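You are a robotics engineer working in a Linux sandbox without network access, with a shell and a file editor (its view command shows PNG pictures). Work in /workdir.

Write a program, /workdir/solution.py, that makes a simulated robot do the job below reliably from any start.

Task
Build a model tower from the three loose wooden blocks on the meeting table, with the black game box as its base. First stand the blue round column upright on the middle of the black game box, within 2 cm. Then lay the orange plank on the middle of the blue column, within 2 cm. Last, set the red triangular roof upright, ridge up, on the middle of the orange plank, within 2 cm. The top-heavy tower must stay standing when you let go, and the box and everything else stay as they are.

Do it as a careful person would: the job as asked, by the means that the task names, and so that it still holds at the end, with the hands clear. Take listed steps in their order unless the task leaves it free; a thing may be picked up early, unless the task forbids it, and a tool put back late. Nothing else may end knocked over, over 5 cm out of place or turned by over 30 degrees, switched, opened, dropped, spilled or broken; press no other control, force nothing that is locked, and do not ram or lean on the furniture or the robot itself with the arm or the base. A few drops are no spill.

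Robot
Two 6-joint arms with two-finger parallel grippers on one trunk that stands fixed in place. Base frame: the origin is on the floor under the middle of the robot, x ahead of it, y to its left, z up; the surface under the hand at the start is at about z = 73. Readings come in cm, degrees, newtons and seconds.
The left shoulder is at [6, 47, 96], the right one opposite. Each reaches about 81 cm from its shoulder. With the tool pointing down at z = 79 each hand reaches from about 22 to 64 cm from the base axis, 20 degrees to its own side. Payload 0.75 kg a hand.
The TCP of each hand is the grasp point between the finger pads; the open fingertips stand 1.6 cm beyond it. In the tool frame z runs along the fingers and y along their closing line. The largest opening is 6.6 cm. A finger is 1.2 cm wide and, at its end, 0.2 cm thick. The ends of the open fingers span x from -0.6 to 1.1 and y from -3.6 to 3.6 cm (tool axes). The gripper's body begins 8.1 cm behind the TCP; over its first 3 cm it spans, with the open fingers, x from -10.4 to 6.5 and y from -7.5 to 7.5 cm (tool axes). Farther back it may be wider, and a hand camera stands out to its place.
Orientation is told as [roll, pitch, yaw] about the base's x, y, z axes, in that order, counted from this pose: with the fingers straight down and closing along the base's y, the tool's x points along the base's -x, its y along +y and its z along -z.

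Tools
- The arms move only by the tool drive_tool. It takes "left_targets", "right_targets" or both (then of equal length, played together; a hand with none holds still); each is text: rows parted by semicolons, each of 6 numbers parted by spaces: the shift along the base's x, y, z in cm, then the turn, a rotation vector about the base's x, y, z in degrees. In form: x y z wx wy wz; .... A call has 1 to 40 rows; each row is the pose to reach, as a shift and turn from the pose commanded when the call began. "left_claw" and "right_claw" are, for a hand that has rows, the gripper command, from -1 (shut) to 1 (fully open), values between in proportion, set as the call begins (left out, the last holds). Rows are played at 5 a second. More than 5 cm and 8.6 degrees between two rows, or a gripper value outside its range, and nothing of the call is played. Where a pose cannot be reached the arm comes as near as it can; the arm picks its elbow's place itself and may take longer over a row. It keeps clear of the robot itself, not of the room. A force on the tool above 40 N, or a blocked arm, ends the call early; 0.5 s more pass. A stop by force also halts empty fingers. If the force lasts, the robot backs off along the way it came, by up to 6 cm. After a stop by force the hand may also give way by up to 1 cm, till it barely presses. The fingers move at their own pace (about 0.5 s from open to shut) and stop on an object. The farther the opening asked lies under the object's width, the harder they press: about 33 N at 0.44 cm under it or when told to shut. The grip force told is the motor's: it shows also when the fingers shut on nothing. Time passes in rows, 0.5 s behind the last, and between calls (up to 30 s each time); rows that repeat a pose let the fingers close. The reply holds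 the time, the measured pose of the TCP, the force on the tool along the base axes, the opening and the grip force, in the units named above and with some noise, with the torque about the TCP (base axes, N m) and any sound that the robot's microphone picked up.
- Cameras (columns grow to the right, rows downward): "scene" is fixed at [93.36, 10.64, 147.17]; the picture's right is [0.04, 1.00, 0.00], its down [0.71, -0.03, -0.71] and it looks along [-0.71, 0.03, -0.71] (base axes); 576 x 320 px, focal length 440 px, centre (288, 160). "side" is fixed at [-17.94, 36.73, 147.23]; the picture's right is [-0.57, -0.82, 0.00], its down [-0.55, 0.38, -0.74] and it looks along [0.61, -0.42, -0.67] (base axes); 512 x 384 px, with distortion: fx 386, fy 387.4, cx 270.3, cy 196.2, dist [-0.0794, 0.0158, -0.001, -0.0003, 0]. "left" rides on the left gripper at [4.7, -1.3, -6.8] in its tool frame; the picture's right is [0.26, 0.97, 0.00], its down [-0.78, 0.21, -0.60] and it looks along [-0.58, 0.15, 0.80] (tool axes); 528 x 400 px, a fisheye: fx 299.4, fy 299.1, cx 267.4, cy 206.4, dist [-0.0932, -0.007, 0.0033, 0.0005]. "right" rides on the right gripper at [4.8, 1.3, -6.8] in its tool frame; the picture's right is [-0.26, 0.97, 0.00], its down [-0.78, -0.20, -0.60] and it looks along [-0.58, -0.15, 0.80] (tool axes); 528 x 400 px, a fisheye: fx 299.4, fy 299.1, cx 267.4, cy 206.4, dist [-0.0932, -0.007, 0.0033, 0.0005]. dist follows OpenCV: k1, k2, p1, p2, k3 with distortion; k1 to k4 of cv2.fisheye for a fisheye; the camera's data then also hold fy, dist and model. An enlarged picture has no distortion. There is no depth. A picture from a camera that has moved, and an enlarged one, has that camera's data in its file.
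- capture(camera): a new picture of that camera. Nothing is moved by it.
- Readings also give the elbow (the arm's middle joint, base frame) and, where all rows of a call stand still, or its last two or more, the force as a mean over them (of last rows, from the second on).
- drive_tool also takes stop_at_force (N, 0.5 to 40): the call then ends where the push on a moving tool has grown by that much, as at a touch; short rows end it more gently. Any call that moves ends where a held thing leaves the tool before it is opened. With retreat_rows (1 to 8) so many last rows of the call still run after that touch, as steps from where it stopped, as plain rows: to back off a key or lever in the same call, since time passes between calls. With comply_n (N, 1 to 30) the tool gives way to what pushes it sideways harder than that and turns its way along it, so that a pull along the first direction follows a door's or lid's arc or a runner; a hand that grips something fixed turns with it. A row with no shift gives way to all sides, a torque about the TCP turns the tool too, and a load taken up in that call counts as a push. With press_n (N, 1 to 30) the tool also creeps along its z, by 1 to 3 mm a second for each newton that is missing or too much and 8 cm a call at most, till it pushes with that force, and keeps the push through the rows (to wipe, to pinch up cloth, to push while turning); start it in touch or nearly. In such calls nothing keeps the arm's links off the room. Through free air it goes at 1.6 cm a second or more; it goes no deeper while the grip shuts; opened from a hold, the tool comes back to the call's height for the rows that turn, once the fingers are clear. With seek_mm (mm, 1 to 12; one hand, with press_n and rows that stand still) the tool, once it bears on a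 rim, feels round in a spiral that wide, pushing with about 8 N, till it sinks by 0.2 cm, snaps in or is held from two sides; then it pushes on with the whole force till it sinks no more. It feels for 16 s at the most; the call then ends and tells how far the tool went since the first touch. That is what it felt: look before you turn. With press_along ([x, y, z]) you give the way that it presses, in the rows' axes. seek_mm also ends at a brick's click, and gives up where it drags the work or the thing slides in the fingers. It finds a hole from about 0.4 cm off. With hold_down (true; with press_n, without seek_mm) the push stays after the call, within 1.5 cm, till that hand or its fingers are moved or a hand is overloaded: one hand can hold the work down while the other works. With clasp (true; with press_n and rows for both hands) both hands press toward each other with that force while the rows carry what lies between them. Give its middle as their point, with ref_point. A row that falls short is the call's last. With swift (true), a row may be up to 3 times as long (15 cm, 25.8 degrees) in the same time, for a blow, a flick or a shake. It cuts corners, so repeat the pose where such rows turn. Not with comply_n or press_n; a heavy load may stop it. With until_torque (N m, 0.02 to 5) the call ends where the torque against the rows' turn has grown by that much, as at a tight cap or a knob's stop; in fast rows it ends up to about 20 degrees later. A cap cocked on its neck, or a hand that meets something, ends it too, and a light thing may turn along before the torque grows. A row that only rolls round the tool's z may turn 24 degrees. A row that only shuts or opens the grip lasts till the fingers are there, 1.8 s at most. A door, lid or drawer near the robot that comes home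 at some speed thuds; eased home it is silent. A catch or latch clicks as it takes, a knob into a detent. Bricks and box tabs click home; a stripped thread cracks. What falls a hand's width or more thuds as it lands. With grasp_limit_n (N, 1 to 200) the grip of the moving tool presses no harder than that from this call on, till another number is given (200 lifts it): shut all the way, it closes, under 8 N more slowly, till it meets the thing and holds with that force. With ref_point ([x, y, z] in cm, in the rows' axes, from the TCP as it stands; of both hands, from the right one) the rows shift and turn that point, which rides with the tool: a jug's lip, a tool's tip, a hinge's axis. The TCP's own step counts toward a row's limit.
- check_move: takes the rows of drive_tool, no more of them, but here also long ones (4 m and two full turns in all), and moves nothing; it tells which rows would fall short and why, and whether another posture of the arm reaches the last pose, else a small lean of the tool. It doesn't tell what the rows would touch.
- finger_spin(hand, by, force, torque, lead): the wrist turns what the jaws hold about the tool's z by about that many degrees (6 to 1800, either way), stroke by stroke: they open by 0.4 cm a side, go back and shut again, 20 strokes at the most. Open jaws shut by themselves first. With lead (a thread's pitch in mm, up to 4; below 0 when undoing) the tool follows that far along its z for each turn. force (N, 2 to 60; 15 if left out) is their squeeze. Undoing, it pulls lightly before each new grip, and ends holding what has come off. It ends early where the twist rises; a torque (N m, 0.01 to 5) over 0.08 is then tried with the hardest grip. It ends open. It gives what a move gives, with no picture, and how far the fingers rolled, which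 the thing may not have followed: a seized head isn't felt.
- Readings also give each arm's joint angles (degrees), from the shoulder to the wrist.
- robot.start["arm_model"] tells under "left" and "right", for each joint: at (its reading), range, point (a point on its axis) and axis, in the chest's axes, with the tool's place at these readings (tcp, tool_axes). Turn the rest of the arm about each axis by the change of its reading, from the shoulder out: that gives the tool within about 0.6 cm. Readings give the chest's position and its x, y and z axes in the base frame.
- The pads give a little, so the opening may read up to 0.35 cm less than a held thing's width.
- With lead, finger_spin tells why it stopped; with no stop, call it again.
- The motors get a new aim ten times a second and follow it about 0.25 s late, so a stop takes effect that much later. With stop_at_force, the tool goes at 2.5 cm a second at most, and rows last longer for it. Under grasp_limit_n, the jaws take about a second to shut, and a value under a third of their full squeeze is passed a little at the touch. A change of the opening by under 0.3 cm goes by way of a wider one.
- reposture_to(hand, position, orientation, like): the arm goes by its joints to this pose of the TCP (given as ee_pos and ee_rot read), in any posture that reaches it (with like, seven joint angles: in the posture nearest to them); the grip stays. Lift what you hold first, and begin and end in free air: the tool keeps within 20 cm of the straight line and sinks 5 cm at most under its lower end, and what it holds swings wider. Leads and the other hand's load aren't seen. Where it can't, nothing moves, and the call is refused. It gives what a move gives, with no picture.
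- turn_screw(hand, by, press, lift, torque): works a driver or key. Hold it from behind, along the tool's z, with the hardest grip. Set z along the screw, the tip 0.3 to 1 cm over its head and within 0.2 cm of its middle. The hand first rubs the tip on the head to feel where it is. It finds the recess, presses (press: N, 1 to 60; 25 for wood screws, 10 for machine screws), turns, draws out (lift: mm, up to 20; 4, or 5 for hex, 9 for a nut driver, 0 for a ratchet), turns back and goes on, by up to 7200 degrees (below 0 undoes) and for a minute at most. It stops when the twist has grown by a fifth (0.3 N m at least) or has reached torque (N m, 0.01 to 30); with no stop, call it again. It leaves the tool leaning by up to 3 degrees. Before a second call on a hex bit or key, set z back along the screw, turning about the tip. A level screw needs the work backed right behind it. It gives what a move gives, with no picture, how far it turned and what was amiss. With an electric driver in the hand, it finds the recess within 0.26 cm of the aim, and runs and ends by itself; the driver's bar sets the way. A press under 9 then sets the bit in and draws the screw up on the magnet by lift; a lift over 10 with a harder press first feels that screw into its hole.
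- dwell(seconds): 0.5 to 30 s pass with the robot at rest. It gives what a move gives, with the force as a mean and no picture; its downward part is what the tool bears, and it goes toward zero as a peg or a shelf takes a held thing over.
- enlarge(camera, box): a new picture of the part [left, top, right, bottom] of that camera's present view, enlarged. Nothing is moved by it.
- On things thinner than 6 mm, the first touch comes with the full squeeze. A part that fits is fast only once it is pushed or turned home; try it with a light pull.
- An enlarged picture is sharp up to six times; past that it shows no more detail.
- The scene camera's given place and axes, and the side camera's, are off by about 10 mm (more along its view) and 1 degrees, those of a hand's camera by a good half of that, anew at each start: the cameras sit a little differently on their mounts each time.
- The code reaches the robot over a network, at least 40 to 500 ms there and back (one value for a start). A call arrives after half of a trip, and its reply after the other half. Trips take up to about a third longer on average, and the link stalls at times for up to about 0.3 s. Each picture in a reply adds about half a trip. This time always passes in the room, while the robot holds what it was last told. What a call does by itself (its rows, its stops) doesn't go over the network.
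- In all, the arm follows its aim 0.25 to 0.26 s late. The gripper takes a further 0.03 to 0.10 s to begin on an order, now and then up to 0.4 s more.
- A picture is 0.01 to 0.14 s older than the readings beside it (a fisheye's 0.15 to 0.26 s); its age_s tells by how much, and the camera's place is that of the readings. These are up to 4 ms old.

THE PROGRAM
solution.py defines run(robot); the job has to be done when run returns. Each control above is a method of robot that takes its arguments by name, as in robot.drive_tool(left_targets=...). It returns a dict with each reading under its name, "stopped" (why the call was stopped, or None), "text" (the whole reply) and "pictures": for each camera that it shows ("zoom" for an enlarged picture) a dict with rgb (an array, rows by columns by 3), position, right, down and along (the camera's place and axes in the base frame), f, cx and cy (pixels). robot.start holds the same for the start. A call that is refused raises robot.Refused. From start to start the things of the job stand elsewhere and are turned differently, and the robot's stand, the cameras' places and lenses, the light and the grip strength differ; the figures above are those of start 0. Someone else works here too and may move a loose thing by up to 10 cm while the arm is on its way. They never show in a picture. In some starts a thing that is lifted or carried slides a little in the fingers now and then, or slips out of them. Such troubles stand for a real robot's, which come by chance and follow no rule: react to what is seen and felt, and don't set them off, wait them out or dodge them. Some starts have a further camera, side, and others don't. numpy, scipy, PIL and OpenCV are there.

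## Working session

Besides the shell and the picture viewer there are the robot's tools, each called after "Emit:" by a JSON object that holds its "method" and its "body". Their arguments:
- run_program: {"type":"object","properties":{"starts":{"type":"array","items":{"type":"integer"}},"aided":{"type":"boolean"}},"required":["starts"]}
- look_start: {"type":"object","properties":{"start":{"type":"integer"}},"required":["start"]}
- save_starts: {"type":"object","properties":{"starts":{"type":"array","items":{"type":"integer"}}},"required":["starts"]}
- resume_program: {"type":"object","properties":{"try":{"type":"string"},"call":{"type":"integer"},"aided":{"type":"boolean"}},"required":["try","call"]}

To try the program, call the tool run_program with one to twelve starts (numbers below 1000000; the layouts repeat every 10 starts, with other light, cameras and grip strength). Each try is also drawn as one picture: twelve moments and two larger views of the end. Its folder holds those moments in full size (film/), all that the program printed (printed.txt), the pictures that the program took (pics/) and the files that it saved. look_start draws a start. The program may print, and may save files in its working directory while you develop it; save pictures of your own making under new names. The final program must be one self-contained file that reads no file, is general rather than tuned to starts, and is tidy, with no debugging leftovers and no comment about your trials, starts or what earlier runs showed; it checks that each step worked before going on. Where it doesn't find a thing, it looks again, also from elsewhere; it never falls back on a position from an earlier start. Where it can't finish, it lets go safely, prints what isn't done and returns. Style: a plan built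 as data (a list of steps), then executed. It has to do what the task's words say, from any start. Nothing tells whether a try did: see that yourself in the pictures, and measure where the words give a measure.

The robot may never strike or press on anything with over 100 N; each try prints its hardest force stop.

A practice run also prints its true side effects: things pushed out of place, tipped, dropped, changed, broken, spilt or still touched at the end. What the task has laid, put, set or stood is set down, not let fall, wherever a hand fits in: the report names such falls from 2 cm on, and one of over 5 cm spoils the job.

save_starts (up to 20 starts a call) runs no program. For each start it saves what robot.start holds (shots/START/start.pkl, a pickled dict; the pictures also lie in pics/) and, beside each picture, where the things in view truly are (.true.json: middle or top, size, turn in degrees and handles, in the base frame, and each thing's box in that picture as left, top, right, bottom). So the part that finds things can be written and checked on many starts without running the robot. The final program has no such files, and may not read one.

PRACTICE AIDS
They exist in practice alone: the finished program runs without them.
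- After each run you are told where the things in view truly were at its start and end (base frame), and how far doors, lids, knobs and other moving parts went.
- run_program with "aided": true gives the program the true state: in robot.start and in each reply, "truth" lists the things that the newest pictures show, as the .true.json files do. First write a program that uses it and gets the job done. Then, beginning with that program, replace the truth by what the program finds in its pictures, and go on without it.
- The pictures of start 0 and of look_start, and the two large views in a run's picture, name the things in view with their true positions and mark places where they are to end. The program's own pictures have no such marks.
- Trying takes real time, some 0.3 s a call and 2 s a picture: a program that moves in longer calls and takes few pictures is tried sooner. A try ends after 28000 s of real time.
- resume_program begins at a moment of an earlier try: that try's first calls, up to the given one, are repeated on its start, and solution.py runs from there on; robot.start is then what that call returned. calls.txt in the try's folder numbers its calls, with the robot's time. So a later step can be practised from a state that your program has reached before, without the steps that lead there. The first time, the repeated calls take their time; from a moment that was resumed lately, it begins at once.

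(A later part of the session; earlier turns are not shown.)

Emit:
{"method": "run_program", "body": {"starts": [45,46,47,60,61,62,63,64,68,69], "aided": true}}

```text
start 45: the program ran to its end; ended at 196 s after 154 calls; force stops 0; side effects: none; picture: runs/013_start45/film.png
truly, at the start (base frame, cm): toy column middle [42.2, 23.0, 75.5], turned 50.0 degrees; game box middle [36.2, 6.5, 75.0], turned 127.0 degrees; toy plank middle [55.2, 18.5, 74.0], turned -135.0 degrees; toy roof middle [25.7, -17.3, 74.7], turned -135.0 degrees; torn carton front flap middle [51.2, 58.0, 96.6], turned to 100.0 degrees (shut 0.0, open 130.0); bag of wetsuits middle [69.2, 48.5, 91.3], turned -118.0 degrees; torn carton middle [69.2, 48.5, 83.0], turned -118.0 degrees; swim fin middle [81.3, 35.3, 108.4], turned -52.0 degrees
truly, at the end (base frame, cm): toy column middle [36.3, 6.3, 79.5], turned 39.0 degrees; game box middle [36.2, 6.5, 75.0], turned 127.0 degrees; toy plank middle [36.4, 6.4, 83.0], turned -132.0 degrees; toy roof middle [36.4, 6.3, 85.7], turned 48.0 degrees; torn carton front flap middle [51.2, 58.0, 96.6], turned to 100.0 degrees (shut 0.0, open 130.0)
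truly, parts that move: torn carton front flap turns from 0 (shut) to 130 (open) degrees: 100 at the start, 100 to 100 on the way, 100 at the end
inspect red roof True credit 0.73 shown 1.00 pinch [ 1.3   0.31 12.24] err [-0.23 -0.22  0.05] tilt 0.0/0
113      eased, miss [ 0.01  0.06  0.04 -0.1   0.15  0.01]
115    look r lid  roll 1.9 off [-0.2  0.6 -0.1] [ 1.7  0.9 -0.7] sd 0.61 
115      inspect red roof True credit 0.84 shown 1.00 pinch [-0.05 -0.17  4.3 ] err [-0.32 -0.16  0.05] tilt 0.0/0
118      eased, miss [0.09 0.04 0.04 0.05 0.06 0.08]
120    look r lid  roll 1.8 off [-0.2  0.6 -0.1] [ 1.7  0.7 -0.7] sd 0.57 
120      inspect red roof True credit 0.97 shown 1.00 pinch [-0.02  0.02  1.42] err [-0.36 -0.16  0.05] tilt 0.0/0
121    shut 3.89
123    look r lid  roll 2.0 off [-0.2  0.6 -0.1] [ 1.6  0.6 -0.6] sd 0.53 load [0.96, 0.99] max 0.99 of 2 w 3.89 mid [0.27 0.02 1.29] err [-0.37 -0.15 -0.03] tilt 0.7/0
123   place [35.9  7.3 85.4] yaw -131 lean -23 d 54.4 q [  -5.   51. -164.]
123   vantage [-6.51  1.64  0.  ]
123   route r worst 0.7 top 89
127    look r lid 153/161 153/161 152/160. roll 3.5 off [-0.7  0.7 -0.1] [1.6 1.6 0.8] sd 0.37 load [0.96, 0.96] max 0.96 of 2 w 3.89 mid [0.22 0.02 1.27] err [-0.15  0.11 -0.03] tilt 1.7/2
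127      inspect orange plank True credit 0.57 shown 1.00 pinch [-3.45  6.17  9.42] err [-0.13 -0.05 -0.  ] tilt 0.0/0
127   route r worst 1.2 top 91
130    look r lid 195/197 195/197 195/197. roll 3.3 off [-0.6  0.8  0. ] [2.  1.4 0.9] sd 0.33 load [0.96, 0.96] max 0.96 of 2 w 3.89 mid [0.22 0.02 1.26] err [-0.13 -0.02  0.01] tilt 2.3/3
135      eased, miss [-0.01 -0.03 -0.01 -0.25  0.39 -0.18]
137    look r lid 198/202 198/202 198/202. roll 3.6 off [-0.5  0.8  0. ] [1.9 1.2 0.9] sd 0.22 load [0.84, 0.85] max 0.86 of 10 w 3.89 mid [0.19 0.02 1.29] err [-0.12 -0.02 -0.03] tilt 0.4/1
138      eased, miss [-0.04 -0.05 -0.06 -0.19  0.18  0.15]
140    look r lid 199/204 199/204 199/204. roll 3.7 off [-0.5  0.8  0. ] [1.9 1.2 0.9] sd 0.18 load [0.97, 0.97] max 0.97 of 2 w 3.89 mid [0.19 0.02 1.29] err [-0.09  0.02  0.04] tilt 0.2/1
142    touch_down True gap 0.58 moved [-0.04 -0.09 -0.56 -0.01 -0.01  0.11]
146    look r lid 292/293 292/293 292/293. roll 3.1 off [-0.6  0.8  0.1] [2.  1.4 0.8] sd 0.27 
146      inspect red roof True credit 0.96 shown 1.00 pinch [2.4  0.33 9.25] err [-0.03  0.06  0.05] tilt 0.0/0
146   PUT [0.15, 0.12, 0.06]
146   route r worst 1.3 top 101
154 survey {'me box': ([35.8, 7.4, 77.0], 129, 0), 'column': ([35.8, 7.2, 77.0], 80, 0), ' plank': ([35.9, 7.3, 82.0], 50, 0), 'd roof': ([36.0, 7.2, 84.0], -131, 0)} cpu 39
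154 cpu 39 extra pics None

start 46: the program ran to its end; ended at 248 s after 162 calls; force stops 0; side effects: none; picture: runs/013_start46/film.png
truly, at the start (base frame, cm): toy column middle [50.3, 21.9, 75.5], turned 86.0 degrees; game box middle [51.8, -3.8, 75.0], turned -56.0 degrees; toy plank middle [63.6, 18.2, 74.0], turned -135.0 degrees; toy roof middle [29.0, -17.8, 74.7], turned -135.0 degrees; torn carton front flap middle [61.8, 54.5, 96.6], turned to 100.0 degrees (shut 0.0, open 130.0)
truly, at the end (base frame, cm): toy column middle [52.0, -3.9, 79.5], turned -16.0 degrees; game box middle [51.8, -3.8, 75.0], turned -56.0 degrees; toy plank middle [51.9, -3.9, 83.0], turned 134.0 degrees; toy roof middle [52.2, -3.8, 85.7], turned 13.0 degrees; torn carton front flap middle [61.8, 54.5, 96.6], turned to 100.0 degrees (shut 0.0, open 130.0)
truly, parts that move: torn carton front flap turns from 0 (shut) to 130 (open) degrees: 100 at the start, 100 to 100 on the way, 100 at the end
n 1.00 pinch [ 2.73  0.05 11.5 ] err [ 0.03 -0.1   0.05] tilt 0.0/0
116      eased, miss [ 0.02  0.02 -0.02  0.02  0.   -0.31]
118    look r lid  roll -0.9 off [-0.3  0.4 -0.5] [ 2.8 -1.4 -0.6] sd 0.59 
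118      inspect red roof True credit 0.92 shown 1.00 pinch [-0.13  0.    4.35] err [ 0.07 -0.06  0.05] tilt 0.0/0
122      eased, miss [ 0.05  0.03  0.08 -0.01 -0.24 -0.1 ]
124    look r lid  roll -0.9 off [-0.2  0.4 -0.6] [ 2.7 -1.3 -0.6] sd 0.57 
124      inspect red roof True credit 0.85 shown 1.00 pinch [ 0.   -0.01  1.41] err [ 0.09 -0.05  0.05] tilt 0.0/0
125    shut 3.9
127    look r lid  roll -0.9 off [-0.3  0.4 -0.5] [ 2.8 -1.4 -0.5] sd 0.52 load [0.96, 0.94] max 0.96 of 2 w 3.90 mid [ 0.26 -0.    1.27] err [ 0.13 -0.03  0.06] tilt 0.3/0
127   place [52.2 -4.4 85.4] yaw -167 lean -29 d 54.4 q [ -22.   49. -134.]
127   vantage [ -3.76 -10.14   0.  ]
127   route r worst 0.4 top 89
131    look r lid 189/198 189/198 190/198. roll 0.2 off [-0.5  0.4  0.3] [ 3.1 -1.6  1.3] sd 0.28 load [0.99, 0.87] max 0.99 of 2 w 3.90 mid [0.21 0.   1.28] err [-0.1  -0.16 -0.11] tilt 2.9/4
131      inspect orange plank True credit 0.92 shown 1.00 pinch [  4.57 -10.03   8.52] err [ 0.11 -0.06 -0.  ] tilt 0.0/0
131   route r worst 0.9 top 91
134    look r lid 106/108 106/108 104/108. roll -0.1 off [-0.4  0.4  0.3] [ 3.1 -1.4  1.4] sd 0.32 load [0.9, 0.99] max 0.99 of 2 w 3.90 mid [0.2  0.01 1.27] err [-0.02 -0.14  0.09] tilt 3.1/4
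139      eased, miss [-0.03  0.19  0.42  0.22 -0.12  0.3 ]
141    look r lid 134/138 135/138 134/138. roll 0.1 off [-0.5  0.5  0.4] [ 3.1 -1.4  1.5] sd 0.23 load [0.98, 0.85] max 0.98 of 2 w 3.90 mid [0.2  0.01 1.28] err [-0.02 -0.03  0.05] tilt 0.4/1
145      eased, miss [-0.01 -0.16 -0.01 -0.15 -0.12 -0.03]
147    look r lid 133/137 133/137 133/137. roll 0.1 off [-0.5  0.5  0.4] [ 3.2 -1.5  1.5] sd 0.19 load [0.84, 0.94] max 0.94 of 2 w 3.90 mid [0.18 0.   1.26] err [-0.11 -0.11  0.03] tilt 1.4/2
151    touch_down True gap 0.49 moved [ 0.15  0.03 -0.54  0.25 -0.34 -0.17]
155    look r lid 253/255 253/255 253/255. roll -0.1 off [-0.4  0.4  0.3] [ 3.2 -1.4  1.4] sd 0.27 
155      inspect red roof True credit 0.89 shown 1.00 pinch [2.31 0.22 8.85] err [-0.02 -0.13  0.05] tilt 0.0/0
155   PUT [0.37, 0.07, 0.15]
155   route r worst 1.3 top 101
162 survey {'me box': ([51.9, -4.1, 77.0], -56, 0), 'column': ([52.2, -4.3, 77.0], 124, 0), ' plank': ([52.2, -4.4, 82.0], -47, 0), 'd roof': ([52.3, -4.2, 84.0], -168, 0)} cpu 50
162 cpu 50 extra pics None

start 47: the program ran to its end; ended at 240 s after 152 calls; force stops 0; side effects: none; picture: runs/013_start47/film.png
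truly, at the start (base frame, cm): toy column middle [50.3, 32.6, 75.5], turned 63.0 degrees; game box middle [51.8, 4.6, 75.0], turned 14.0 degrees; toy plank middle [42.6, 33.4, 74.0], turned -135.0 degrees; toy roof middle [21.5, -3.0, 74.7], turned -135.0 degrees; torn carton front flap middle [54.8, 61.5, 96.6], turned to 100.0 degrees (shut 0.0, open 130.0); bag of wetsuits middle [72.7, 52.0, 91.3], turned -118.0 degrees
truly, at the end (base frame, cm): toy column middle [52.0, 4.5, 79.5], turned -42.0 degrees; game box middle [51.8, 4.6, 75.0], turned 14.0 degrees; toy plank middle [52.2, 4.3, 83.0], turned 165.0 degrees; toy roof middle [51.9, 4.2, 85.7], turned -15.0 degrees
truly, parts that move: torn carton front flap turns from 0 (shut) to 130 (open) degrees: 100 at the start, 100 to 100 on the way, 100 at the end
hown 1.00 pinch [ 6.95 -1.76  7.44] err [-0.24 -0.12  0.05] tilt 0.0/0
114      eased, miss [ 0.12 -0.03  0.12  0.02 -0.33 -0.03]
116    look l lid  roll 1.7 off [-1.  -1.  -0.4] [ 0.4 -1.8  0.3] sd 0.59 
116      inspect red roof True credit 0.98 shown 1.00 pinch [-0.27  0.56  4.06] err [-0.05 -0.12  0.05] tilt 0.0/0
119      eased, miss [ 0.02 -0.    0.01 -0.18 -0.09 -0.02]
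121    look l lid  roll 1.5 off [-1.  -1.  -0.6] [ 0.4 -1.7  0.2] sd 0.55 
121      inspect red roof True credit 1.00 shown 1.00 pinch [-0.04  0.23  1.37] err [-0.01 -0.11  0.05] tilt 0.0/0
122    shut 3.94
124    look l lid  roll 1.3 off [-1.1 -1.  -0.7] [ 0.7 -1.9  0.1] sd 0.52 load [0.94, 1.0] max 1.00 of 2 w 3.94 mid [0.45 0.02 1.24] err [-0.08 -0.13  0.03] tilt 1.7/0
124   place [51.7  4.  85.3] yaw -17 lean 43 d 50.8 q [ 44.  33. -65.]
124   vantage [-5.54 -7.7   0.  ]
124   route l worst 0.4 top 89
128    look l lid 79/80 79/80 82/82. roll 0.4 off [-1.2 -1.6  0.5] [-2.1 -2.  -1.3] sd 0.30 load [0.97, 0.98] max 0.98 of 2 w 3.94 mid [ 0.5  -0.02  1.15] err [0.2  0.01 0.03] tilt 2.3/4
128      inspect orange plank True credit 0.98 shown 0.95 pinch [-4.22 -8.67  6.91] err [ 0.22  0.09 -0.  ] tilt 0.0/0
128   route l worst 0.1 top 89
131    look l lid 40/40 40/40 39/39. roll 0.7 off [-1.2 -1.6  0.5] [-1.9 -2.4 -1. ] sd 0.36 load [0.97, 0.97] max 0.97 of 2 w 3.92 mid [ 0.51 -0.02  1.15] err [ 0.06 -0.01  0.09] tilt 2.1/4
135      eased, miss [-0.01 -0.06 -0.03  0.26 -0.   -0.12]
137    look l lid 29/31 29/31 33/34. roll 0.7 off [-1.2 -1.6  0.4] [-2.  -2.2 -1.1] sd 0.34 load [0.95, 0.95] max 0.95 of 2 w 3.92 mid [ 0.51 -0.02  1.14] err [0.14 0.01 0.11] tilt 0.2/2
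141      eased, miss [ 0.04 -0.05  0.27 -0.24 -0.23 -0.17]
143    look l lid 27/32 27/32 30/33. roll 0.7 off [-1.3 -1.7  0.4] [-2.  -2.1 -1.2] sd 0.26 load [0.92, 0.94] max 0.94 of 2 w 3.92 mid [ 0.52 -0.02  1.13] err [0.04 0.04 0.09] tilt 0.6/3
148    touch_down True gap 0.30 moved [ 0.13 -0.16 -0.24 -0.37 -0.41 -0.04]
152    look l lid 108/109 108/109 108/109. roll 0.5 off [-1.3 -1.6  0.4] [-2.3 -1.8 -1.4] sd 0.26 
152      inspect red roof True credit 0.92 shown 1.00 pinch [ 6.38 -0.64  7.12] err [0.17 0.07 0.05] tilt 0.0/0
152   PUT [0.19, 0.3, 0.2]
Trouble: there is no free path for the left hand.
Trouble: there is no free path for the left hand.
Trouble: there is no free path for the left hand.
Trouble: there is no free path for the left hand.
Trouble: there is no free path for the left hand.
152 cpu 56 extra pics None

start 60: the program ran to its end; ended at 154 s after 94 calls; force stops 0; side effects: none; picture: runs/013_start60/film.png
truly, at the start (base frame, cm): toy column middle [42.4, 24.5, 75.5], turned 152.0 degrees; game box middle [44.4, 1.1, 75.0], turned 140.0 degrees; toy plank middle [49.8, 18.3, 74.0], turned -135.0 degrees; toy roof middle [26.0, -12.6, 74.7], turned -135.0 degrees; torn carton front flap middle [54.7, 61.5, 96.6], turned to 100.0 degrees (shut 0.0, open 130.0); bag of wetsuits middle [72.7, 52.0, 91.3], turned -118.0 degrees; torn carton middle [72.7, 52.0, 83.0], turned -118.0 degrees
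truly, at the end (base frame, cm): toy column middle [44.5, 1.1, 79.5], turned 13.0 degrees; game box middle [44.4, 1.1, 75.0], turned 140.0 degrees; toy plank middle [44.4, 1.1, 83.0], turned -81.0 degrees; toy roof middle [26.0, -12.6, 74.7], turned -135.0 degrees
truly, parts that move: torn carton front flap turns from 0 (shut) to 130 (open) degrees: 100 at the start, 100 to 100 on the way, 100 at the end
credit 0.95 shown 1.00 pinch [-0.07  0.11  4.27] err [-0.04  0.12 -0.  ] tilt 0.0/0
 65      eased, miss [ 0.    0.    0.34  0.15  0.26 -0.08]
 67    look l lid 127/206 127/206 127/206. roll 3.0 off [-0.7  0.  -0.5] [ 3.1 -2.  -0.3] sd 0.39 
 67      inspect orange plank True credit 0.97 shown 1.00 pinch [0.05 0.07 0.85] err [ 0.07  0.05 -0.  ] tilt 0.0/0
 68    shut 3.87
 70    look l lid 92/160 92/160 93/159. roll 3.2 off [-0.6  0.1 -0.5] [ 3.3 -2.  -0.4] sd 0.39 load [0.91, 0.91] max 0.91 of 2 w 3.87 mid [0.2  0.   0.97] err [0.02 0.19 0.03] tilt 0.7/0
 70   place [43.7  1.3 82.8] yaw -81 lean 21 d 53.4 q [-15.  52.  42.]
 70   vantage [-5.45 -3.91  0.  ]
 70   route l worst 0.5 top 87
 73    look l lid 140/144 140/144 139/144. roll 3.9 off [-0.9 -0.5 -0.1] [ 0.7 -2.2  0.9] sd 0.25 load [0.89, 0.89] max 0.89 of 2 w 3.87 mid [0.21 0.01 0.95] err [ 0.05 -0.06 -0.01] tilt 1.6/2
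 73      inspect blue column True credit 0.58 shown 1.00 pinch [-5.35 -4.69 11.61] err [ 0.01 -0.01 -0.  ] tilt 0.0/0
 73   route l worst 0.0 top 89
 76    look l lid 84/88 84/88 83/87. roll 3.8 off [-0.9 -0.3 -0.2] [ 1.2 -2.1  0.9] sd 0.24 load [0.94, 0.93] max 0.94 of 2 w 3.87 mid [0.2  0.01 0.95] err [-0.09 -0.01  0.05] tilt 1.6/2
 82      eased, miss [ 0.13 -0.1   0.35 -0.36 -0.18  0.19]
 84    look l lid 85/90 85/90 85/90. roll 4.0 off [-1.  -0.4 -0.2] [ 1.1 -2.1  0.9] sd 0.18 load [0.92, 0.8] max 0.92 of 2 w 3.87 mid [0.21 0.01 0.94] err [-0.09 -0.01  0.01] tilt 0.2/1
 86      eased, miss [-0.01  0.08 -0.01  0.31 -0.07 -0.05]
 88    look l lid 89/94 89/94 91/96. roll 4.1 off [-1.  -0.4 -0.3] [ 1.  -2.1  0.9] sd 0.16 load [0.91, 0.84] max 0.91 of 2 w 3.87 mid [0.21 0.   0.93] err [-0.   -0.08 -0.07] tilt 0.3/1
 90    touch_down True gap 0.51 moved [-0.01  0.03 -0.46  0.08  0.11 -0.03]
 94    look l lid 208/213 208/213 209/214. roll 3.8 off [-0.9 -0.3 -0.3] [ 1.6 -2.3  0.8] sd 0.19 
 94      inspect orange plank True credit 0.81 shown 1.00 pinch [5.   0.13 7.69] err [-0.05 -0.01 -0.  ] tilt 0.0/0
 94   PUT [0.06, 0.12, inf]
 94 LEG carry red roof right cost 3.0 along 0 skew 0 [ 25.  -12.3  74.4] yaw 46 lean -23 d 47.7 q [ 5. 71. 10.] 
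Trouble: there is no free path for the left hand.
Trouble: there is no free path for the left hand.
Trouble: there is no free path for the left hand.
Trouble: there is no free path for the left hand.
Trouble: there is no free path for the left hand.
Not done: set the red roof, ridge up, on the middle of the orange plank.
 94 cpu 31 extra pics None

start 61: the program ran to its end; ended at 252 s after 168 calls; force stops 0; side effects: none; picture: runs/013_start61/film.png
truly, at the start (base frame, cm): toy column middle [43.4, 6.8, 75.5], turned -172.0 degrees; game box middle [52.3, -6.1, 75.0], turned -135.0 degrees; toy plank middle [52.6, 17.1, 74.0], turned -135.0 degrees; toy roof middle [25.5, -14.7, 74.7], turned -135.0 degrees
truly, at the end (base frame, cm): toy column middle [52.4, -5.8, 79.5], turned 173.0 degrees; game box middle [52.3, -6.1, 75.0], turned -135.0 degrees; toy plank middle [52.4, -5.6, 83.0], turned 136.0 degrees; toy roof middle [52.5, -5.5, 85.7], turned 15.0 degrees; torn carton front flap middle [54.8, 61.5, 96.6], turned to 100.0 degrees (shut 0.0, open 130.0)
truly, parts that move: torn carton front flap turns from 0 (shut) to 130 (open) degrees: 100 at the start, 100 to 100 on the way, 100 at the end
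credit 0.83 shown 1.00 pinch [ 1.28 -0.2  11.66] err [-0.2   0.17  0.05] tilt 0.0/0
123      eased, miss [-0.12 -0.07  0.02  0.06  0.18  0.01]
125    look r lid  roll 3.0 off [ 1.  -0.4  0.3] [-4.3 -0.   1.3] sd 0.49 
125      inspect red roof True credit 0.85 shown 1.00 pinch [ 0.07 -0.05  4.49] err [-0.19  0.19  0.05] tilt 0.0/0
130      eased, miss [-0.04  0.    0.16  0.01 -0.47 -0.06]
132    look r lid  roll 3.1 off [ 1.  -0.4  0.4] [-4.2  0.1  1.3] sd 0.52 
132      inspect red roof True credit 0.97 shown 1.00 pinch [0.12 0.05 1.35] err [-0.17  0.13  0.05] tilt 0.0/0
133    shut 3.9
135    look r lid  roll 3.1 off [ 1.  -0.4  0.4] [-4.4  0.2  1.3] sd 0.50 load [0.98, 0.96] max 0.98 of 2 w 3.90 mid [0.52 0.01 1.33] err [-0.19  0.13 -0.05] tilt 0.5/0
135   place [52.5 -5.4 85.3] yaw -166 lean -23 d 55.6 q [ -14.   57. -143.]
135   vantage [-4.31 -7.31  0.  ]
135   route r worst 0.5 top 89
139    look r lid 101/102 101/102 101/102. roll 0.6 off [ 0.8 -0.4 -0.1] [-4.   0.9 -1.4] sd 0.37 load [0.93, 0.93] max 0.93 of 2 w 3.90 mid [0.48 0.01 1.33] err [-0.19 -0.14  0.11] tilt 3.7/3
139      inspect orange plank True credit 0.94 shown 1.00 pinch [ 1.81 -9.27  7.16] err [-0.05 -0.06 -0.  ] tilt 0.0/0
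139   route r worst 1.6 top 89
142    look r lid 139/144 139/144 141/145. roll 1.3 off [ 0.7 -0.4 -0.2] [-4.   0.5 -1.5] sd 0.31 load [0.95, 0.94] max 0.95 of 2 w 3.90 mid [0.47 0.02 1.34] err [-0.27 -0.09  0.02] tilt 1.7/2
149      eased, miss [ 0.02  0.1   0.37 -0.13 -0.4   0.18]
151    look r lid 156/161 156/161 156/161. roll 1.1 off [ 0.7 -0.4 -0.3] [-3.7  0.6 -1.4] sd 0.22 load [0.97, 0.98] max 0.98 of 2 w 3.90 mid [0.47 0.01 1.34] err [-0.25 -0.18 -0.02] tilt 0.5/2
153      eased, miss [ 0.04 -0.08  0.02  0.13  0.07 -0.24]
155    look r lid 167/170 167/170 162/165. roll 1.1 off [ 0.7 -0.4 -0.3] [-3.6  0.6 -1.4] sd 0.18 load [0.97, 0.96] max 0.97 of 2 w 3.90 mid [0.47 0.01 1.34] err [-0.22 -0.15 -0.06] tilt 0.1/1
157    touch_down True gap 0.49 moved [ 0.1   0.09 -0.46  0.04 -0.2   0.02]
161    look r lid 272/275 272/275 272/275. roll 1.5 off [ 0.8 -0.5 -0.2] [-4.   0.5 -1.4] sd 0.25 
161      inspect red roof True credit 0.86 shown 1.00 pinch [2.27 0.38 8.49] err [-0.1  -0.06  0.05] tilt 0.0/0
161   PUT [0.2, 0.1, 0.25]
161   route r worst 2.4 top 101
168 survey {'me box': ([52.7, -5.7, 77.0], -135, 0), 'column': ([52.7, -5.5, 77.0], -176, 0), ' plank': ([52.7, -5.4, 82.0], -45, 0), 'd roof': ([52.8, -5.1, 84.0], -166, 0)} cpu 69
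168 cpu 69 extra pics None

start 62: the program ran to its end; ended at 405 s after 288 calls; force stops 0; side effects: none; picture: runs/013_start62/film.png
truly, at the start (base frame, cm): toy column middle [52.5, 4.0, 75.5], turned -135.0 degrees; game box middle [49.5, -12.0, 75.0], turned 132.0 degrees; toy plank middle [55.2, 13.2, 74.0], turned -135.0 degrees; toy roof middle [28.8, -15.8, 74.7], turned -135.0 degrees
truly, at the end (base frame, cm): toy column middle [49.7, -11.9, 79.5], turned -113.0 degrees; game box middle [49.5, -12.0, 75.0], turned 132.0 degrees; toy plank middle [49.9, -12.1, 83.0], turned 71.0 degrees; toy roof middle [49.9, -12.1, 85.7], turned 71.0 degrees; torn carton front flap middle [51.2, 58.0, 96.6], turned to 100.0 degrees (shut 0.0, open 130.0)
truly, parts that move: torn carton front flap turns from 0 (shut) to 130 (open) degrees: 100 at the start, 100 to 100 on the way, 100 at the end
t 0.85 shown 1.00 pinch [ 0.48 -0.4  11.44] err [-0.19  0.11  0.05] tilt 0.0/0
245      eased, miss [ 0.03  0.01  0.08  0.09  0.08 -0.11]
247    look r lid  roll 2.0 off [ 0.8  0.3 -0.1] [ 0.  -1.9  0.4] sd 0.47 
247      inspect red roof True credit 0.93 shown 1.00 pinch [-0.05 -0.02  4.28] err [-0.21  0.12  0.05] tilt 0.0/0
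250      eased, miss [ 0.02 -0.08 -0.01 -0.15  0.01 -0.14]
252    look r lid  roll 2.0 off [ 0.8  0.3 -0.1] [ 0.  -1.7  0.3] sd 0.49 
252      inspect red roof True credit 0.97 shown 1.00 pinch [0.01 0.09 1.38] err [-0.21  0.12  0.05] tilt 0.0/0
253    shut 3.89
255    look r lid  roll 2.0 off [ 0.8  0.3 -0.1] [-0.5 -1.1  0.3] sd 0.48 load [0.93, 0.91] max 0.93 of 2 w 3.89 mid [ 0.34 -0.    1.25] err [-0.17  0.13 -0.06] tilt 0.3/0
255   place [ 50.8 -11.9  85.3] yaw -108 lean -16 d 52.8 q [ 11.  59. 138.]
255   vantage [-9.49 -0.08  0.  ]
255   route r worst 0.5 top 89
259    look r lid 147/163 147/163 144/163. roll 1.1 off [0.7 0.3 0. ] [ 0.2 -1.  -0.2] sd 0.29 load [0.34, 0.97] max 0.97 of 2 w 3.89 mid [-0.03 -0.02  2.29] err [-0.17  0.1   0.01] tilt 1.8/3
259      inspect orange plank True credit 0.92 shown 0.94 pinch [ 3.38 -8.96  7.82] err [-0.05  0.04 -0.  ] tilt 0.0/0
259   route r worst 0.6 top 90
262    look r lid 218/218 218/218 216/217. roll 1.3 off [0.8 0.4 0.1] [ 0.3 -1.  -0.2] sd 0.31 load [0.93, 0.91] max 0.93 of 2 w 3.89 mid [-0.03 -0.02  2.3 ] err [-0.13 -0.07  0.07] tilt 1.6/3
268      eased, miss [-0.02 -0.04  0.   -0.15  0.16 -0.07]
270    look r lid 211/217 211/217 211/217. roll 1.2 off [0.9 0.5 0.1] [ 0.3 -0.8 -0.2] sd 0.22 load [0.92, 0.92] max 0.92 of 2 w 3.89 mid [-0.04 -0.01  2.32] err [0.   0.06 0.09] tilt 0.2/1
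271      eased, miss [-0.    0.02 -0.05 -0.04 -0.02 -0.06]
273    look r lid 216/217 216/217 214/217. roll 1.2 off [0.9 0.5 0.1] [ 0.2 -0.6 -0.1] sd 0.18 load [0.89, 0.89] max 0.89 of 2 w 3.89 mid [-0.08 -0.01  2.38] err [0.   0.02 0.05] tilt 0.3/1
276    touch_down True gap 0.38 moved [ 0.11  0.03 -0.39  0.25 -0.29 -0.17]
280    look r lid 274/279 274/279 274/279. roll 1.4 off [0.9 0.5 0.1] [-0.1 -0.9 -0.2] sd 0.28 
280      inspect red roof True credit 0.97 shown 1.00 pinch [ 0.63  0.2  10.59] err [-0.06  0.1   0.05] tilt 0.0/0
280   PUT [0.27, 0.1, 0.04]
280   route r worst 1.7 top 101
288 survey {'me box': ([50.5, -11.8, 77.0], 133, 0), 'column': ([50.7, -11.9, 77.0], -116, 0), ' plank': ([50.8, -11.8, 82.0], -108, 0), 'd roof': ([50.8, -11.8, 84.0], -108, 0)} cpu 114
288 cpu 114 extra pics None

start 63: the program ran to its end; ended at 246 s after 185 calls; force stops 0; side effects: none; picture: runs/013_start63/film.png
truly, at the start (base frame, cm): toy column middle [43.9, 34.0, 75.5], turned 121.0 degrees; game box middle [51.3, 0.1, 75.0], turned -31.0 degrees; toy plank middle [59.9, 18.7, 74.0], turned -135.0 degrees; toy roof middle [25.0, -10.3, 74.7], turned -135.0 degrees; torn carton front flap middle [54.8, 61.5, 96.6], turned to 100.0 degrees (shut 0.0, open 130.0)
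truly, at the end (base frame, cm): toy column middle [51.4, 0.3, 79.5], turned 36.0 degrees; game box middle [51.3, 0.1, 75.0], turned -31.0 degrees; toy plank middle [51.5, 0.2, 83.0], turned 140.0 degrees; toy roof middle [51.7, 0.2, 85.7], turned -40.0 degrees; torn carton front flap middle [54.8, 61.5, 96.6], turned to 100.0 degrees (shut 0.0, open 130.0)
truly, parts that move: torn carton front flap turns from 0 (shut) to 130 (open) degrees: 100 at the start, 100 to 100 on the way, 100 at the end
 0.7  0.5] sd 0.56 
131      inspect red roof True credit 0.92 shown 1.00 pinch [6.3  0.12 9.4 ] err [-0.04  0.21  0.05] tilt 0.0/0
141      eased, miss [ 0.15 -0.06  0.36 -0.28  0.03 -0.11]
143    look l lid  roll 1.3 off [0.8 0.1 0.3] [-1.3  0.8  0.2] sd 0.58 
143      inspect red roof True credit 0.94 shown 1.00 pinch [ 0.1  -0.15  4.13] err [-0.38  0.33  0.05] tilt 0.0/0
148      eased, miss [-0.02 -0.03  0.11 -0.18 -0.19 -0.11]
150    look l lid  roll 1.4 off [0.8 0.1 0.3] [-1.3  0.7  0.3] sd 0.55 
150      inspect red roof True credit 0.95 shown 1.00 pinch [ 0.13 -0.07  1.39] err [-0.47  0.3   0.05] tilt 0.0/0
151    shut 3.87
153    look l lid  roll 1.4 off [0.8 0.1 0.3] [-1.1  0.6  0.3] sd 0.51 load [0.98, 1.0] max 1.00 of 2 w 3.87 mid [0.38 0.   1.34] err [-0.43  0.23  0.05] tilt 0.2/0
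153   place [52.1  0.2 85.4] yaw -40 lean 37 d 53.7 q [  8.  32. -12.]
153   vantage [-8.05 -5.02  0.  ]
153   route l worst 1.7 top 89
156    look l lid 68/70 68/70 68/70. roll 1.1 off [ 1.   0.5 -0.2] [0.5 0.4 0.1] sd 0.37 load [0.68, 0.97] max 0.97 of 2 w 3.87 mid [ 0.51 -0.05  1.59] err [-0.16 -0.12  0.01] tilt 1.2/1
156      inspect orange plank True credit 0.94 shown 0.88 pinch [-2.68 -8.39  9.54] err [ 0.08 -0.11 -0.  ] tilt 0.0/0
156   route l worst 0.0 top 92
159    look l lid 45/45 45/45 46/46. roll 1.1 off [ 0.9  0.5 -0.1] [0.5 0.4 0.1] sd 0.39 load [0.97, 0.97] max 0.97 of 2 w 3.87 mid [ 0.51 -0.05  1.6 ] err [-0.09 -0.16  0.08] tilt 0.8/1
165      eased, miss [ 0.06 -0.    0.39 -0.3  -0.13 -0.01]
167    look l lid 44/46 44/46 44/46. roll 1.1 off [ 1.   0.6 -0.1] [0.7 0.4 0.2] sd 0.33 load [1.0, 1.0] max 1.00 of 2 w 3.87 mid [ 0.47 -0.05  1.63] err [-0.06 -0.1   0.03] tilt 1.5/0
168      eased, miss [-0.04 -0.04 -0.   -0.29 -0.33  0.06]
170    look l lid 41/45 41/45 42/44. roll 1.0 off [ 1.   0.6 -0.1] [0.6 0.4 0.2] sd 0.31 load [0.95, 0.95] max 0.95 of 2 w 3.87 mid [ 0.48 -0.04  1.63] err [-0.02 -0.14 -0.02] tilt 0.8/1
174    touch_down True gap 0.47 moved [ 0.07 -0.13 -0.45 -0.55 -0.46 -0.03]
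178    look l lid 85/89 85/89 86/88. roll 1.0 off [ 0.9  0.6 -0. ] [0.7 0.5 0.2] sd 0.33 
178      inspect red roof True credit 0.95 shown 1.00 pinch [ 6.28 -0.44  7.41] err [ 0.   -0.11  0.05] tilt 0.0/0
178   PUT [0.18, 0.12, 0.14]
178   route l worst 0.0 top 101
185 survey {'me box': ([51.9, 0.1, 77.0], -30, 0), 'column': ([52.1, 0.2, 77.0], 150, 0), ' plank': ([52.2, 0.1, 82.0], -40, 0), 'd roof': ([52.3, 0.1, 84.0], 141, 0)} cpu 62
185 cpu 62 extra pics None

start 64: the program ran to its end; ended at 245 s after 153 calls; force stops 0; side effects: none; picture: runs/013_start64/film.png
truly, at the start (base frame, cm): toy column middle [46.4, 7.5, 75.5], turned 27.0 degrees; game box middle [42.2, -18.9, 75.0], turned 94.0 degrees; toy plank middle [67.3, -20.8, 74.0], turned 180.0 degrees; toy roof middle [24.4, -19.4, 74.7], turned 180.0 degrees; game box middle [39.9, -66.8, 80.7], turned -81.0 degrees; game box middle [39.3, -64.3, 75.6], turned -77.0 degrees
truly, at the end (base frame, cm): toy column middle [42.1, -19.2, 79.5], turned -37.0 degrees; game box middle [42.2, -18.9, 75.0], turned 94.0 degrees; toy plank middle [42.3, -19.0, 83.0], turned 163.0 degrees; toy roof middle [42.6, -19.1, 85.7], turned -17.0 degrees; game box middle [39.9, -66.8, 80.7], turned -81.0 degrees; game box middle [39.3, -64.3, 75.6], turned -77.0 degrees
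credit 0.84 shown 1.00 pinch [ 3.69  0.77 10.82] err [ 0.5  -0.44  0.05] tilt 0.0/0
108      eased, miss [ 0.03 -0.05  0.07  0.04 -0.17 -0.36]
110    look r lid  roll 2.2 off [-0.2 -0.2  0.4] [-0.4  1.8  0.2] sd 0.59 
110      inspect red roof True credit 0.94 shown 1.00 pinch [0.09 0.01 4.45] err [ 0.39 -0.43  0.05] tilt 0.0/0
116      eased, miss [-0.01  0.07  0.06  0.05 -0.01 -0.03]
118    look r lid  roll 2.1 off [-0.2 -0.2  0.5] [-0.3  2.   0.2] sd 0.56 
118      inspect red roof True credit 1.00 shown 1.00 pinch [ 0.04 -0.08  1.37] err [ 0.36 -0.44  0.05] tilt 0.0/0
119    shut 3.92
121    look r lid  roll 2.0 off [-0.1 -0.2  0.5] [-0.1  2.   0.1] sd 0.52 load [0.97, 0.98] max 0.98 of 2 w 3.92 mid [ 0.38 -0.    1.28] err [ 0.35 -0.5   0.04] tilt 0.3/0
121   place [ 41.8 -18.8  85.3] yaw -18 lean 23 d 42.6 q [-27.  50.  82.]
121   vantage [-5.64 -7.63  0.  ]
121   route r worst 0.5 top 89
126    look r lid 78/84 78/84 78/84. roll 1.0 off [-0.4 -0.4 -0. ] [-1.3  2.3 -0.8] sd 0.36 load [0.95, 0.98] max 0.98 of 2 w 3.92 mid [ 0.43 -0.01  1.27] err [-0.13  0.17  0.03] tilt 1.3/2
126      inspect orange plank True credit 0.78 shown 1.00 pinch [-3.6  -9.15  9.59] err [ 0.08  0.13 -0.  ] tilt 0.0/0
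126   route r worst 0.1 top 92
129    look r lid 96/99 96/99 96/99. roll 0.9 off [-0.4 -0.5  0. ] [-1.2  2.3 -0.8] sd 0.34 load [1.0, 1.0] max 1.00 of 2 w 3.92 mid [ 0.46 -0.01  1.25] err [-0.1   0.19 -0.03] tilt 0.7/0
134      eased, miss [ 0.01  0.06  0.13 -0.06  0.03 -0.07]
136    look r lid 128/132 128/132 128/132. roll 1.1 off [-0.3 -0.5 -0. ] [-1.4  2.1 -0.9] sd 0.24 load [1.0, 1.0] max 1.00 of 2 w 3.92 mid [ 0.47 -0.    1.24] err [-0.1   0.12  0.01] tilt 0.0/1
137      eased, miss [-0.03  0.   -0.09 -0.11 -0.07  0.3 ]
139    look r lid 130/135 130/135 131/135. roll 1.1 off [-0.3 -0.5 -0. ] [-1.5  2.  -1. ] sd 0.19 load [1.0, 1.0] max 1.00 of 2 w 3.92 mid [ 0.46 -0.    1.25] err [-0.1   0.13 -0.08] tilt 0.1/1
142    touch_down True gap 0.57 moved [ 0.05  0.04 -0.59  0.01 -0.    0.11]
146    look r lid 245/251 245/251 244/250. roll 0.8 off [-0.4 -0.5 -0. ] [-1.3  2.2 -0.9] sd 0.23 
146      inspect red roof True credit 0.87 shown 1.00 pinch [ 4.77 -0.21  8.74] err [-0.14  0.2   0.05] tilt 0.0/0
146   PUT [0.03, 0.2, 0.11]
146   route r worst 0.1 top 101
153 survey {'me box': ([41.7, -18.8, 77.0], 94, 0), 'column': ([41.7, -18.8, 77.0], 144, 0), ' plank': ([41.8, -18.9, 82.0], -18, 0), 'd roof': ([41.9, -18.8, 84.0], 163, 0)} cpu 45
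153 cpu 45 extra pics None

start 68: the program ran to its end; ended at 314 s after 215 calls; force stops 0; side effects: none; picture: runs/013_start68/film.png
truly, at the start (base frame, cm): toy column middle [45.2, 5.9, 75.5], turned 13.0 degrees; game box middle [45.3, -14.7, 75.0], turned 72.0 degrees; toy plank middle [67.2, -14.5, 74.0], turned 180.0 degrees; toy roof middle [22.4, -20.9, 74.7], turned 180.0 degrees; game box middle [39.9, -56.8, 80.7], turned -81.0 degrees; game box middle [39.3, -54.3, 75.6], turned -77.0 degrees
truly, at the end (base frame, cm): toy column middle [45.2, -14.9, 79.5], turned 19.0 degrees; game box middle [45.3, -14.7, 75.0], turned 72.0 degrees; toy plank middle [45.1, -14.9, 83.0], turned -177.0 degrees; toy roof middle [45.3, -14.9, 85.7], turned 1.0 degrees; game box middle [39.9, -56.8, 80.7], turned -81.0 degrees; game box middle [39.3, -54.3, 75.6], turned -77.0 degrees
roof True credit 0.96 shown 1.00 pinch [ 4.07  0.17 11.18] err [0.38 0.21 0.05] tilt 0.0/0
171      eased, miss [ 0.01 -0.01 -0.03 -0.01 -0.42  0.12]
173    look r lid  roll 0.6 off [-0.3 -1.3  0.5] [-0.4  1.9  0.2] sd 0.58 
173      inspect red roof True credit 1.00 shown 1.00 pinch [ 0.13 -0.1   4.43] err [0.25 0.28 0.05] tilt 0.0/0
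179      eased, miss [ 0.08  0.08  0.17  0.53 -0.05  0.09]
181    look r lid  roll 0.5 off [-0.2 -1.4  0.4] [-0.4  1.9  0.2] sd 0.56 
181      inspect red roof True credit 1.00 shown 1.00 pinch [-0.06 -0.01  1.25] err [0.25 0.26 0.05] tilt 0.0/0
182    shut 3.89
184    look r lid  roll 0.4 off [-0.2 -1.4  0.4] [-0.2  1.8  0.1] sd 0.52 load [0.98, 1.0] max 1.00 of 2 w 3.89 mid [0.45 0.03 1.11] err [0.27 0.24 0.01] tilt 1.0/0
184   place [ 44.8 -15.9  85.2] yaw 1 lean 21 d 45.1 q [-21.  46.  57.]
184   vantage [-2.92 -6.04  0.  ]
184   route r worst 0.6 top 89
188    look r lid 148/150 148/150 149/151. roll 0.1 off [-0.4 -1.5 -0. ] [-1.4  1.7 -0.6] sd 0.29 load [0.97, 0.98] max 0.98 of 2 w 3.89 mid [0.53 0.02 1.07] err [-0.12  0.29  0.08] tilt 0.7/1
188      inspect orange plank True credit 0.80 shown 1.00 pinch [3.09 6.28 9.4 ] err [ 0.02  0.26 -0.  ] tilt 0.0/0
188   route r worst 0.0 top 91
191    look r lid 218/219 218/219 219/220. roll 0.0 off [-0.4 -1.6 -0.1] [-1.3  1.6 -0.6] sd 0.24 load [0.95, 0.94] max 0.95 of 2 w 3.89 mid [0.54 0.02 1.06] err [-0.03  0.24  0.07] tilt 0.5/1
196      eased, miss [-0.14  0.04 -0.04  0.34  0.2  -0.07]
198    look r lid 229/236 229/236 229/236. roll 0.1 off [-0.3 -1.7 -0.1] [-1.3  1.5 -0.6] sd 0.15 load [0.98, 0.98] max 0.98 of 2 w 3.89 mid [0.54 0.03 1.06] err [-0.09  0.18 -0.03] tilt 0.6/1
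199      eased, miss [-0.09  0.01 -0.11  0.01  0.16 -0.17]
201    look r lid 230/239 230/239 231/238. roll 0.0 off [-0.3 -1.7 -0.1] [-1.3  1.5 -0.5] sd 0.12 load [0.98, 0.97] max 0.98 of 2 w 3.89 mid [0.5  0.02 1.08] err [0.01 0.23 0.04] tilt 0.1/1
204    touch_down True gap 0.58 moved [ 0.04  0.11 -0.58  0.28 -0.08 -0.07]
208    look r lid 309/309 309/309 310/310. roll -0.1 off [-0.4 -1.6 -0.1] [-1.3  1.6 -0.6] sd 0.21 
208      inspect red roof True credit 0.88 shown 1.00 pinch [ 3.82 -0.21  9.13] err [-0.08  0.17  0.05] tilt 0.0/0
208   PUT [0.12, 0.07, 0.03]
208   route r worst 0.0 top 101
215 survey {'me box': ([44.7, -15.9, 77.0], 73, 0), 'column': ([44.6, -15.9, 77.0], -127, 0), ' plank': ([44.7, -15.9, 82.0], -178, 0), 'd roof': ([44.6, -15.9, 84.0], -179, 0)} cpu 53
215 cpu 53 extra pics None

start 69: the program ran to its end; ended at 428 s after 253 calls; force stops 0; side effects: none; picture: runs/013_start69/film.png
truly, at the start (base frame, cm): toy column middle [39.6, 25.6, 75.5], turned 147.0 degrees; game box middle [41.3, -9.2, 75.0], turned -135.0 degrees; toy plank middle [47.7, 14.5, 74.0], turned -135.0 degrees; toy roof middle [29.8, -31.0, 74.7], turned -135.0 degrees; torn carton front flap middle [51.2, 50.9, 96.6], turned to 100.0 degrees (shut 0.0, open 130.0); bag of wetsuits middle [69.2, 41.4, 91.3], turned -118.0 degrees
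truly, at the end (base frame, cm): toy column middle [41.3, -9.1, 79.5], turned 65.0 degrees; game box middle [41.3, -9.2, 75.0], turned -135.0 degrees; toy plank middle [41.3, -8.7, 83.0], turned 125.0 degrees; toy roof middle [41.5, -9.0, 85.7], turned 125.0 degrees; torn carton front flap middle [51.2, 50.9, 96.6], turned to 100.0 degrees (shut 0.0, open 130.0)
truly, parts that move: torn carton front flap turns from 0 (shut) to 130 (open) degrees: 100 at the start, 100 to 100 on the way, 100 at the end
it 0.97 shown 1.00 pinch [ 0.88 -0.12 12.04] err [-0.05 -0.34  0.05] tilt 0.0/0
212      eased, miss [-0.11 -0.02  0.09 -0.02  0.25  0.15]
214    look r lid 16/23 16/23 16/20. roll 3.1 off [-0.3 -0.5  0.2] [ 1.4  3.2 -0.9] sd 0.48 
214      inspect red roof True credit 0.90 shown 1.00 pinch [-0.03 -0.35  4.08] err [-0.23 -0.03  0.05] tilt 0.0/0
217      eased, miss [-0.01 -0.07  0.02 -0.49  0.23 -0.11]
219    look r lid  roll 3.0 off [-0.3 -0.4  0. ] [ 1.3  3.1 -0.8] sd 0.50 
219      inspect red roof True credit 0.84 shown 1.00 pinch [0.11 0.02 1.43] err [-0.26 -0.04  0.05] tilt 0.0/0
220    shut 3.9
222    look r lid  roll 3.0 off [-0.3 -0.4  0.1] [ 1.   3.3 -0.8] sd 0.49 load [0.94, 0.94] max 0.94 of 2 w 3.90 mid [0.4  0.01 1.3 ] err [-0.28  0.04  0.07] tilt 0.8/0
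222   place [40.9 -9.2 85.3] yaw -53 lean -16 d 51.6 q [17. 69. 88.]
222   vantage [-5.41 -7.79  0.  ]
222   route r worst 0.1 top 89
226    look r lid 162/167 162/167 162/168. roll 3.7 off [-0.4 -0.3  0.5] [2.  2.7 0.3] sd 0.32 load [0.67, 1.0] max 1.00 of 2 w 3.90 mid [ 0.27 -0.01  1.65] err [-0.05  0.03  0.08] tilt 1.4/2
226      inspect orange plank True credit 0.95 shown 1.00 pinch [ 3.42 -8.96  9.88] err [ 0.02  0.01 -0.  ] tilt 0.0/0
226   route r worst 0.1 top 92
229    look r lid 220/226 220/226 221/226. roll 3.1 off [-0.5 -0.3  0.4] [2.1 2.9 0.3] sd 0.30 load [1.0, 1.0] max 1.00 of 2 w 3.90 mid [ 0.27 -0.01  1.65] err [-0.04  0.03  0.04] tilt 0.7/1
234      eased, miss [ 0.08  0.    0.12 -0.24  0.23 -0.13]
236    look r lid 221/228 221/228 221/227. roll 3.4 off [-0.5 -0.3  0.4] [2.2 2.8 0.3] sd 0.21 load [1.0, 0.98] max 1.00 of 2 w 3.90 mid [ 0.26 -0.01  1.66] err [-0.1  -0.02 -0.05] tilt 0.4/1
237      eased, miss [ 0.04  0.12  0.02 -0.23  0.08  0.14]
239    look r lid 221/228 221/228 221/226. roll 3.4 off [-0.5 -0.4  0.4] [2.3 2.8 0.3] sd 0.17 load [1.0, 0.86] max 1.00 of 2 w 3.90 mid [ 0.24 -0.    1.68] err [-0.05 -0.02 -0.03] tilt 0.2/2
242    touch_down True gap 0.51 moved [ 0.13  0.05 -0.56  0.22 -0.15 -0.18]
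246    look r lid 294/304 294/304 295/304. roll 2.7 off [-0.6 -0.4  0.5] [2.1 3.  0.2] sd 0.28 
246      inspect red roof True credit 0.93 shown 1.00 pinch [ 0.9   0.09 10.05] err [-0.01 -0.1   0.05] tilt 0.0/0
246   PUT [0.1, 0.15, 0.08]
246   route r worst 0.2 top 101
253 survey {'me box': ([40.7, -9.2, 77.0], -134, 0), 'column': ([40.7, -9.1, 77.0], 17, 0), ' plank': ([40.8, -9.1, 82.0], -53, 0), 'd roof': ([40.9, -9.1, 84.0], -54, 0)} cpu 95
253 cpu 95 extra pics None
```

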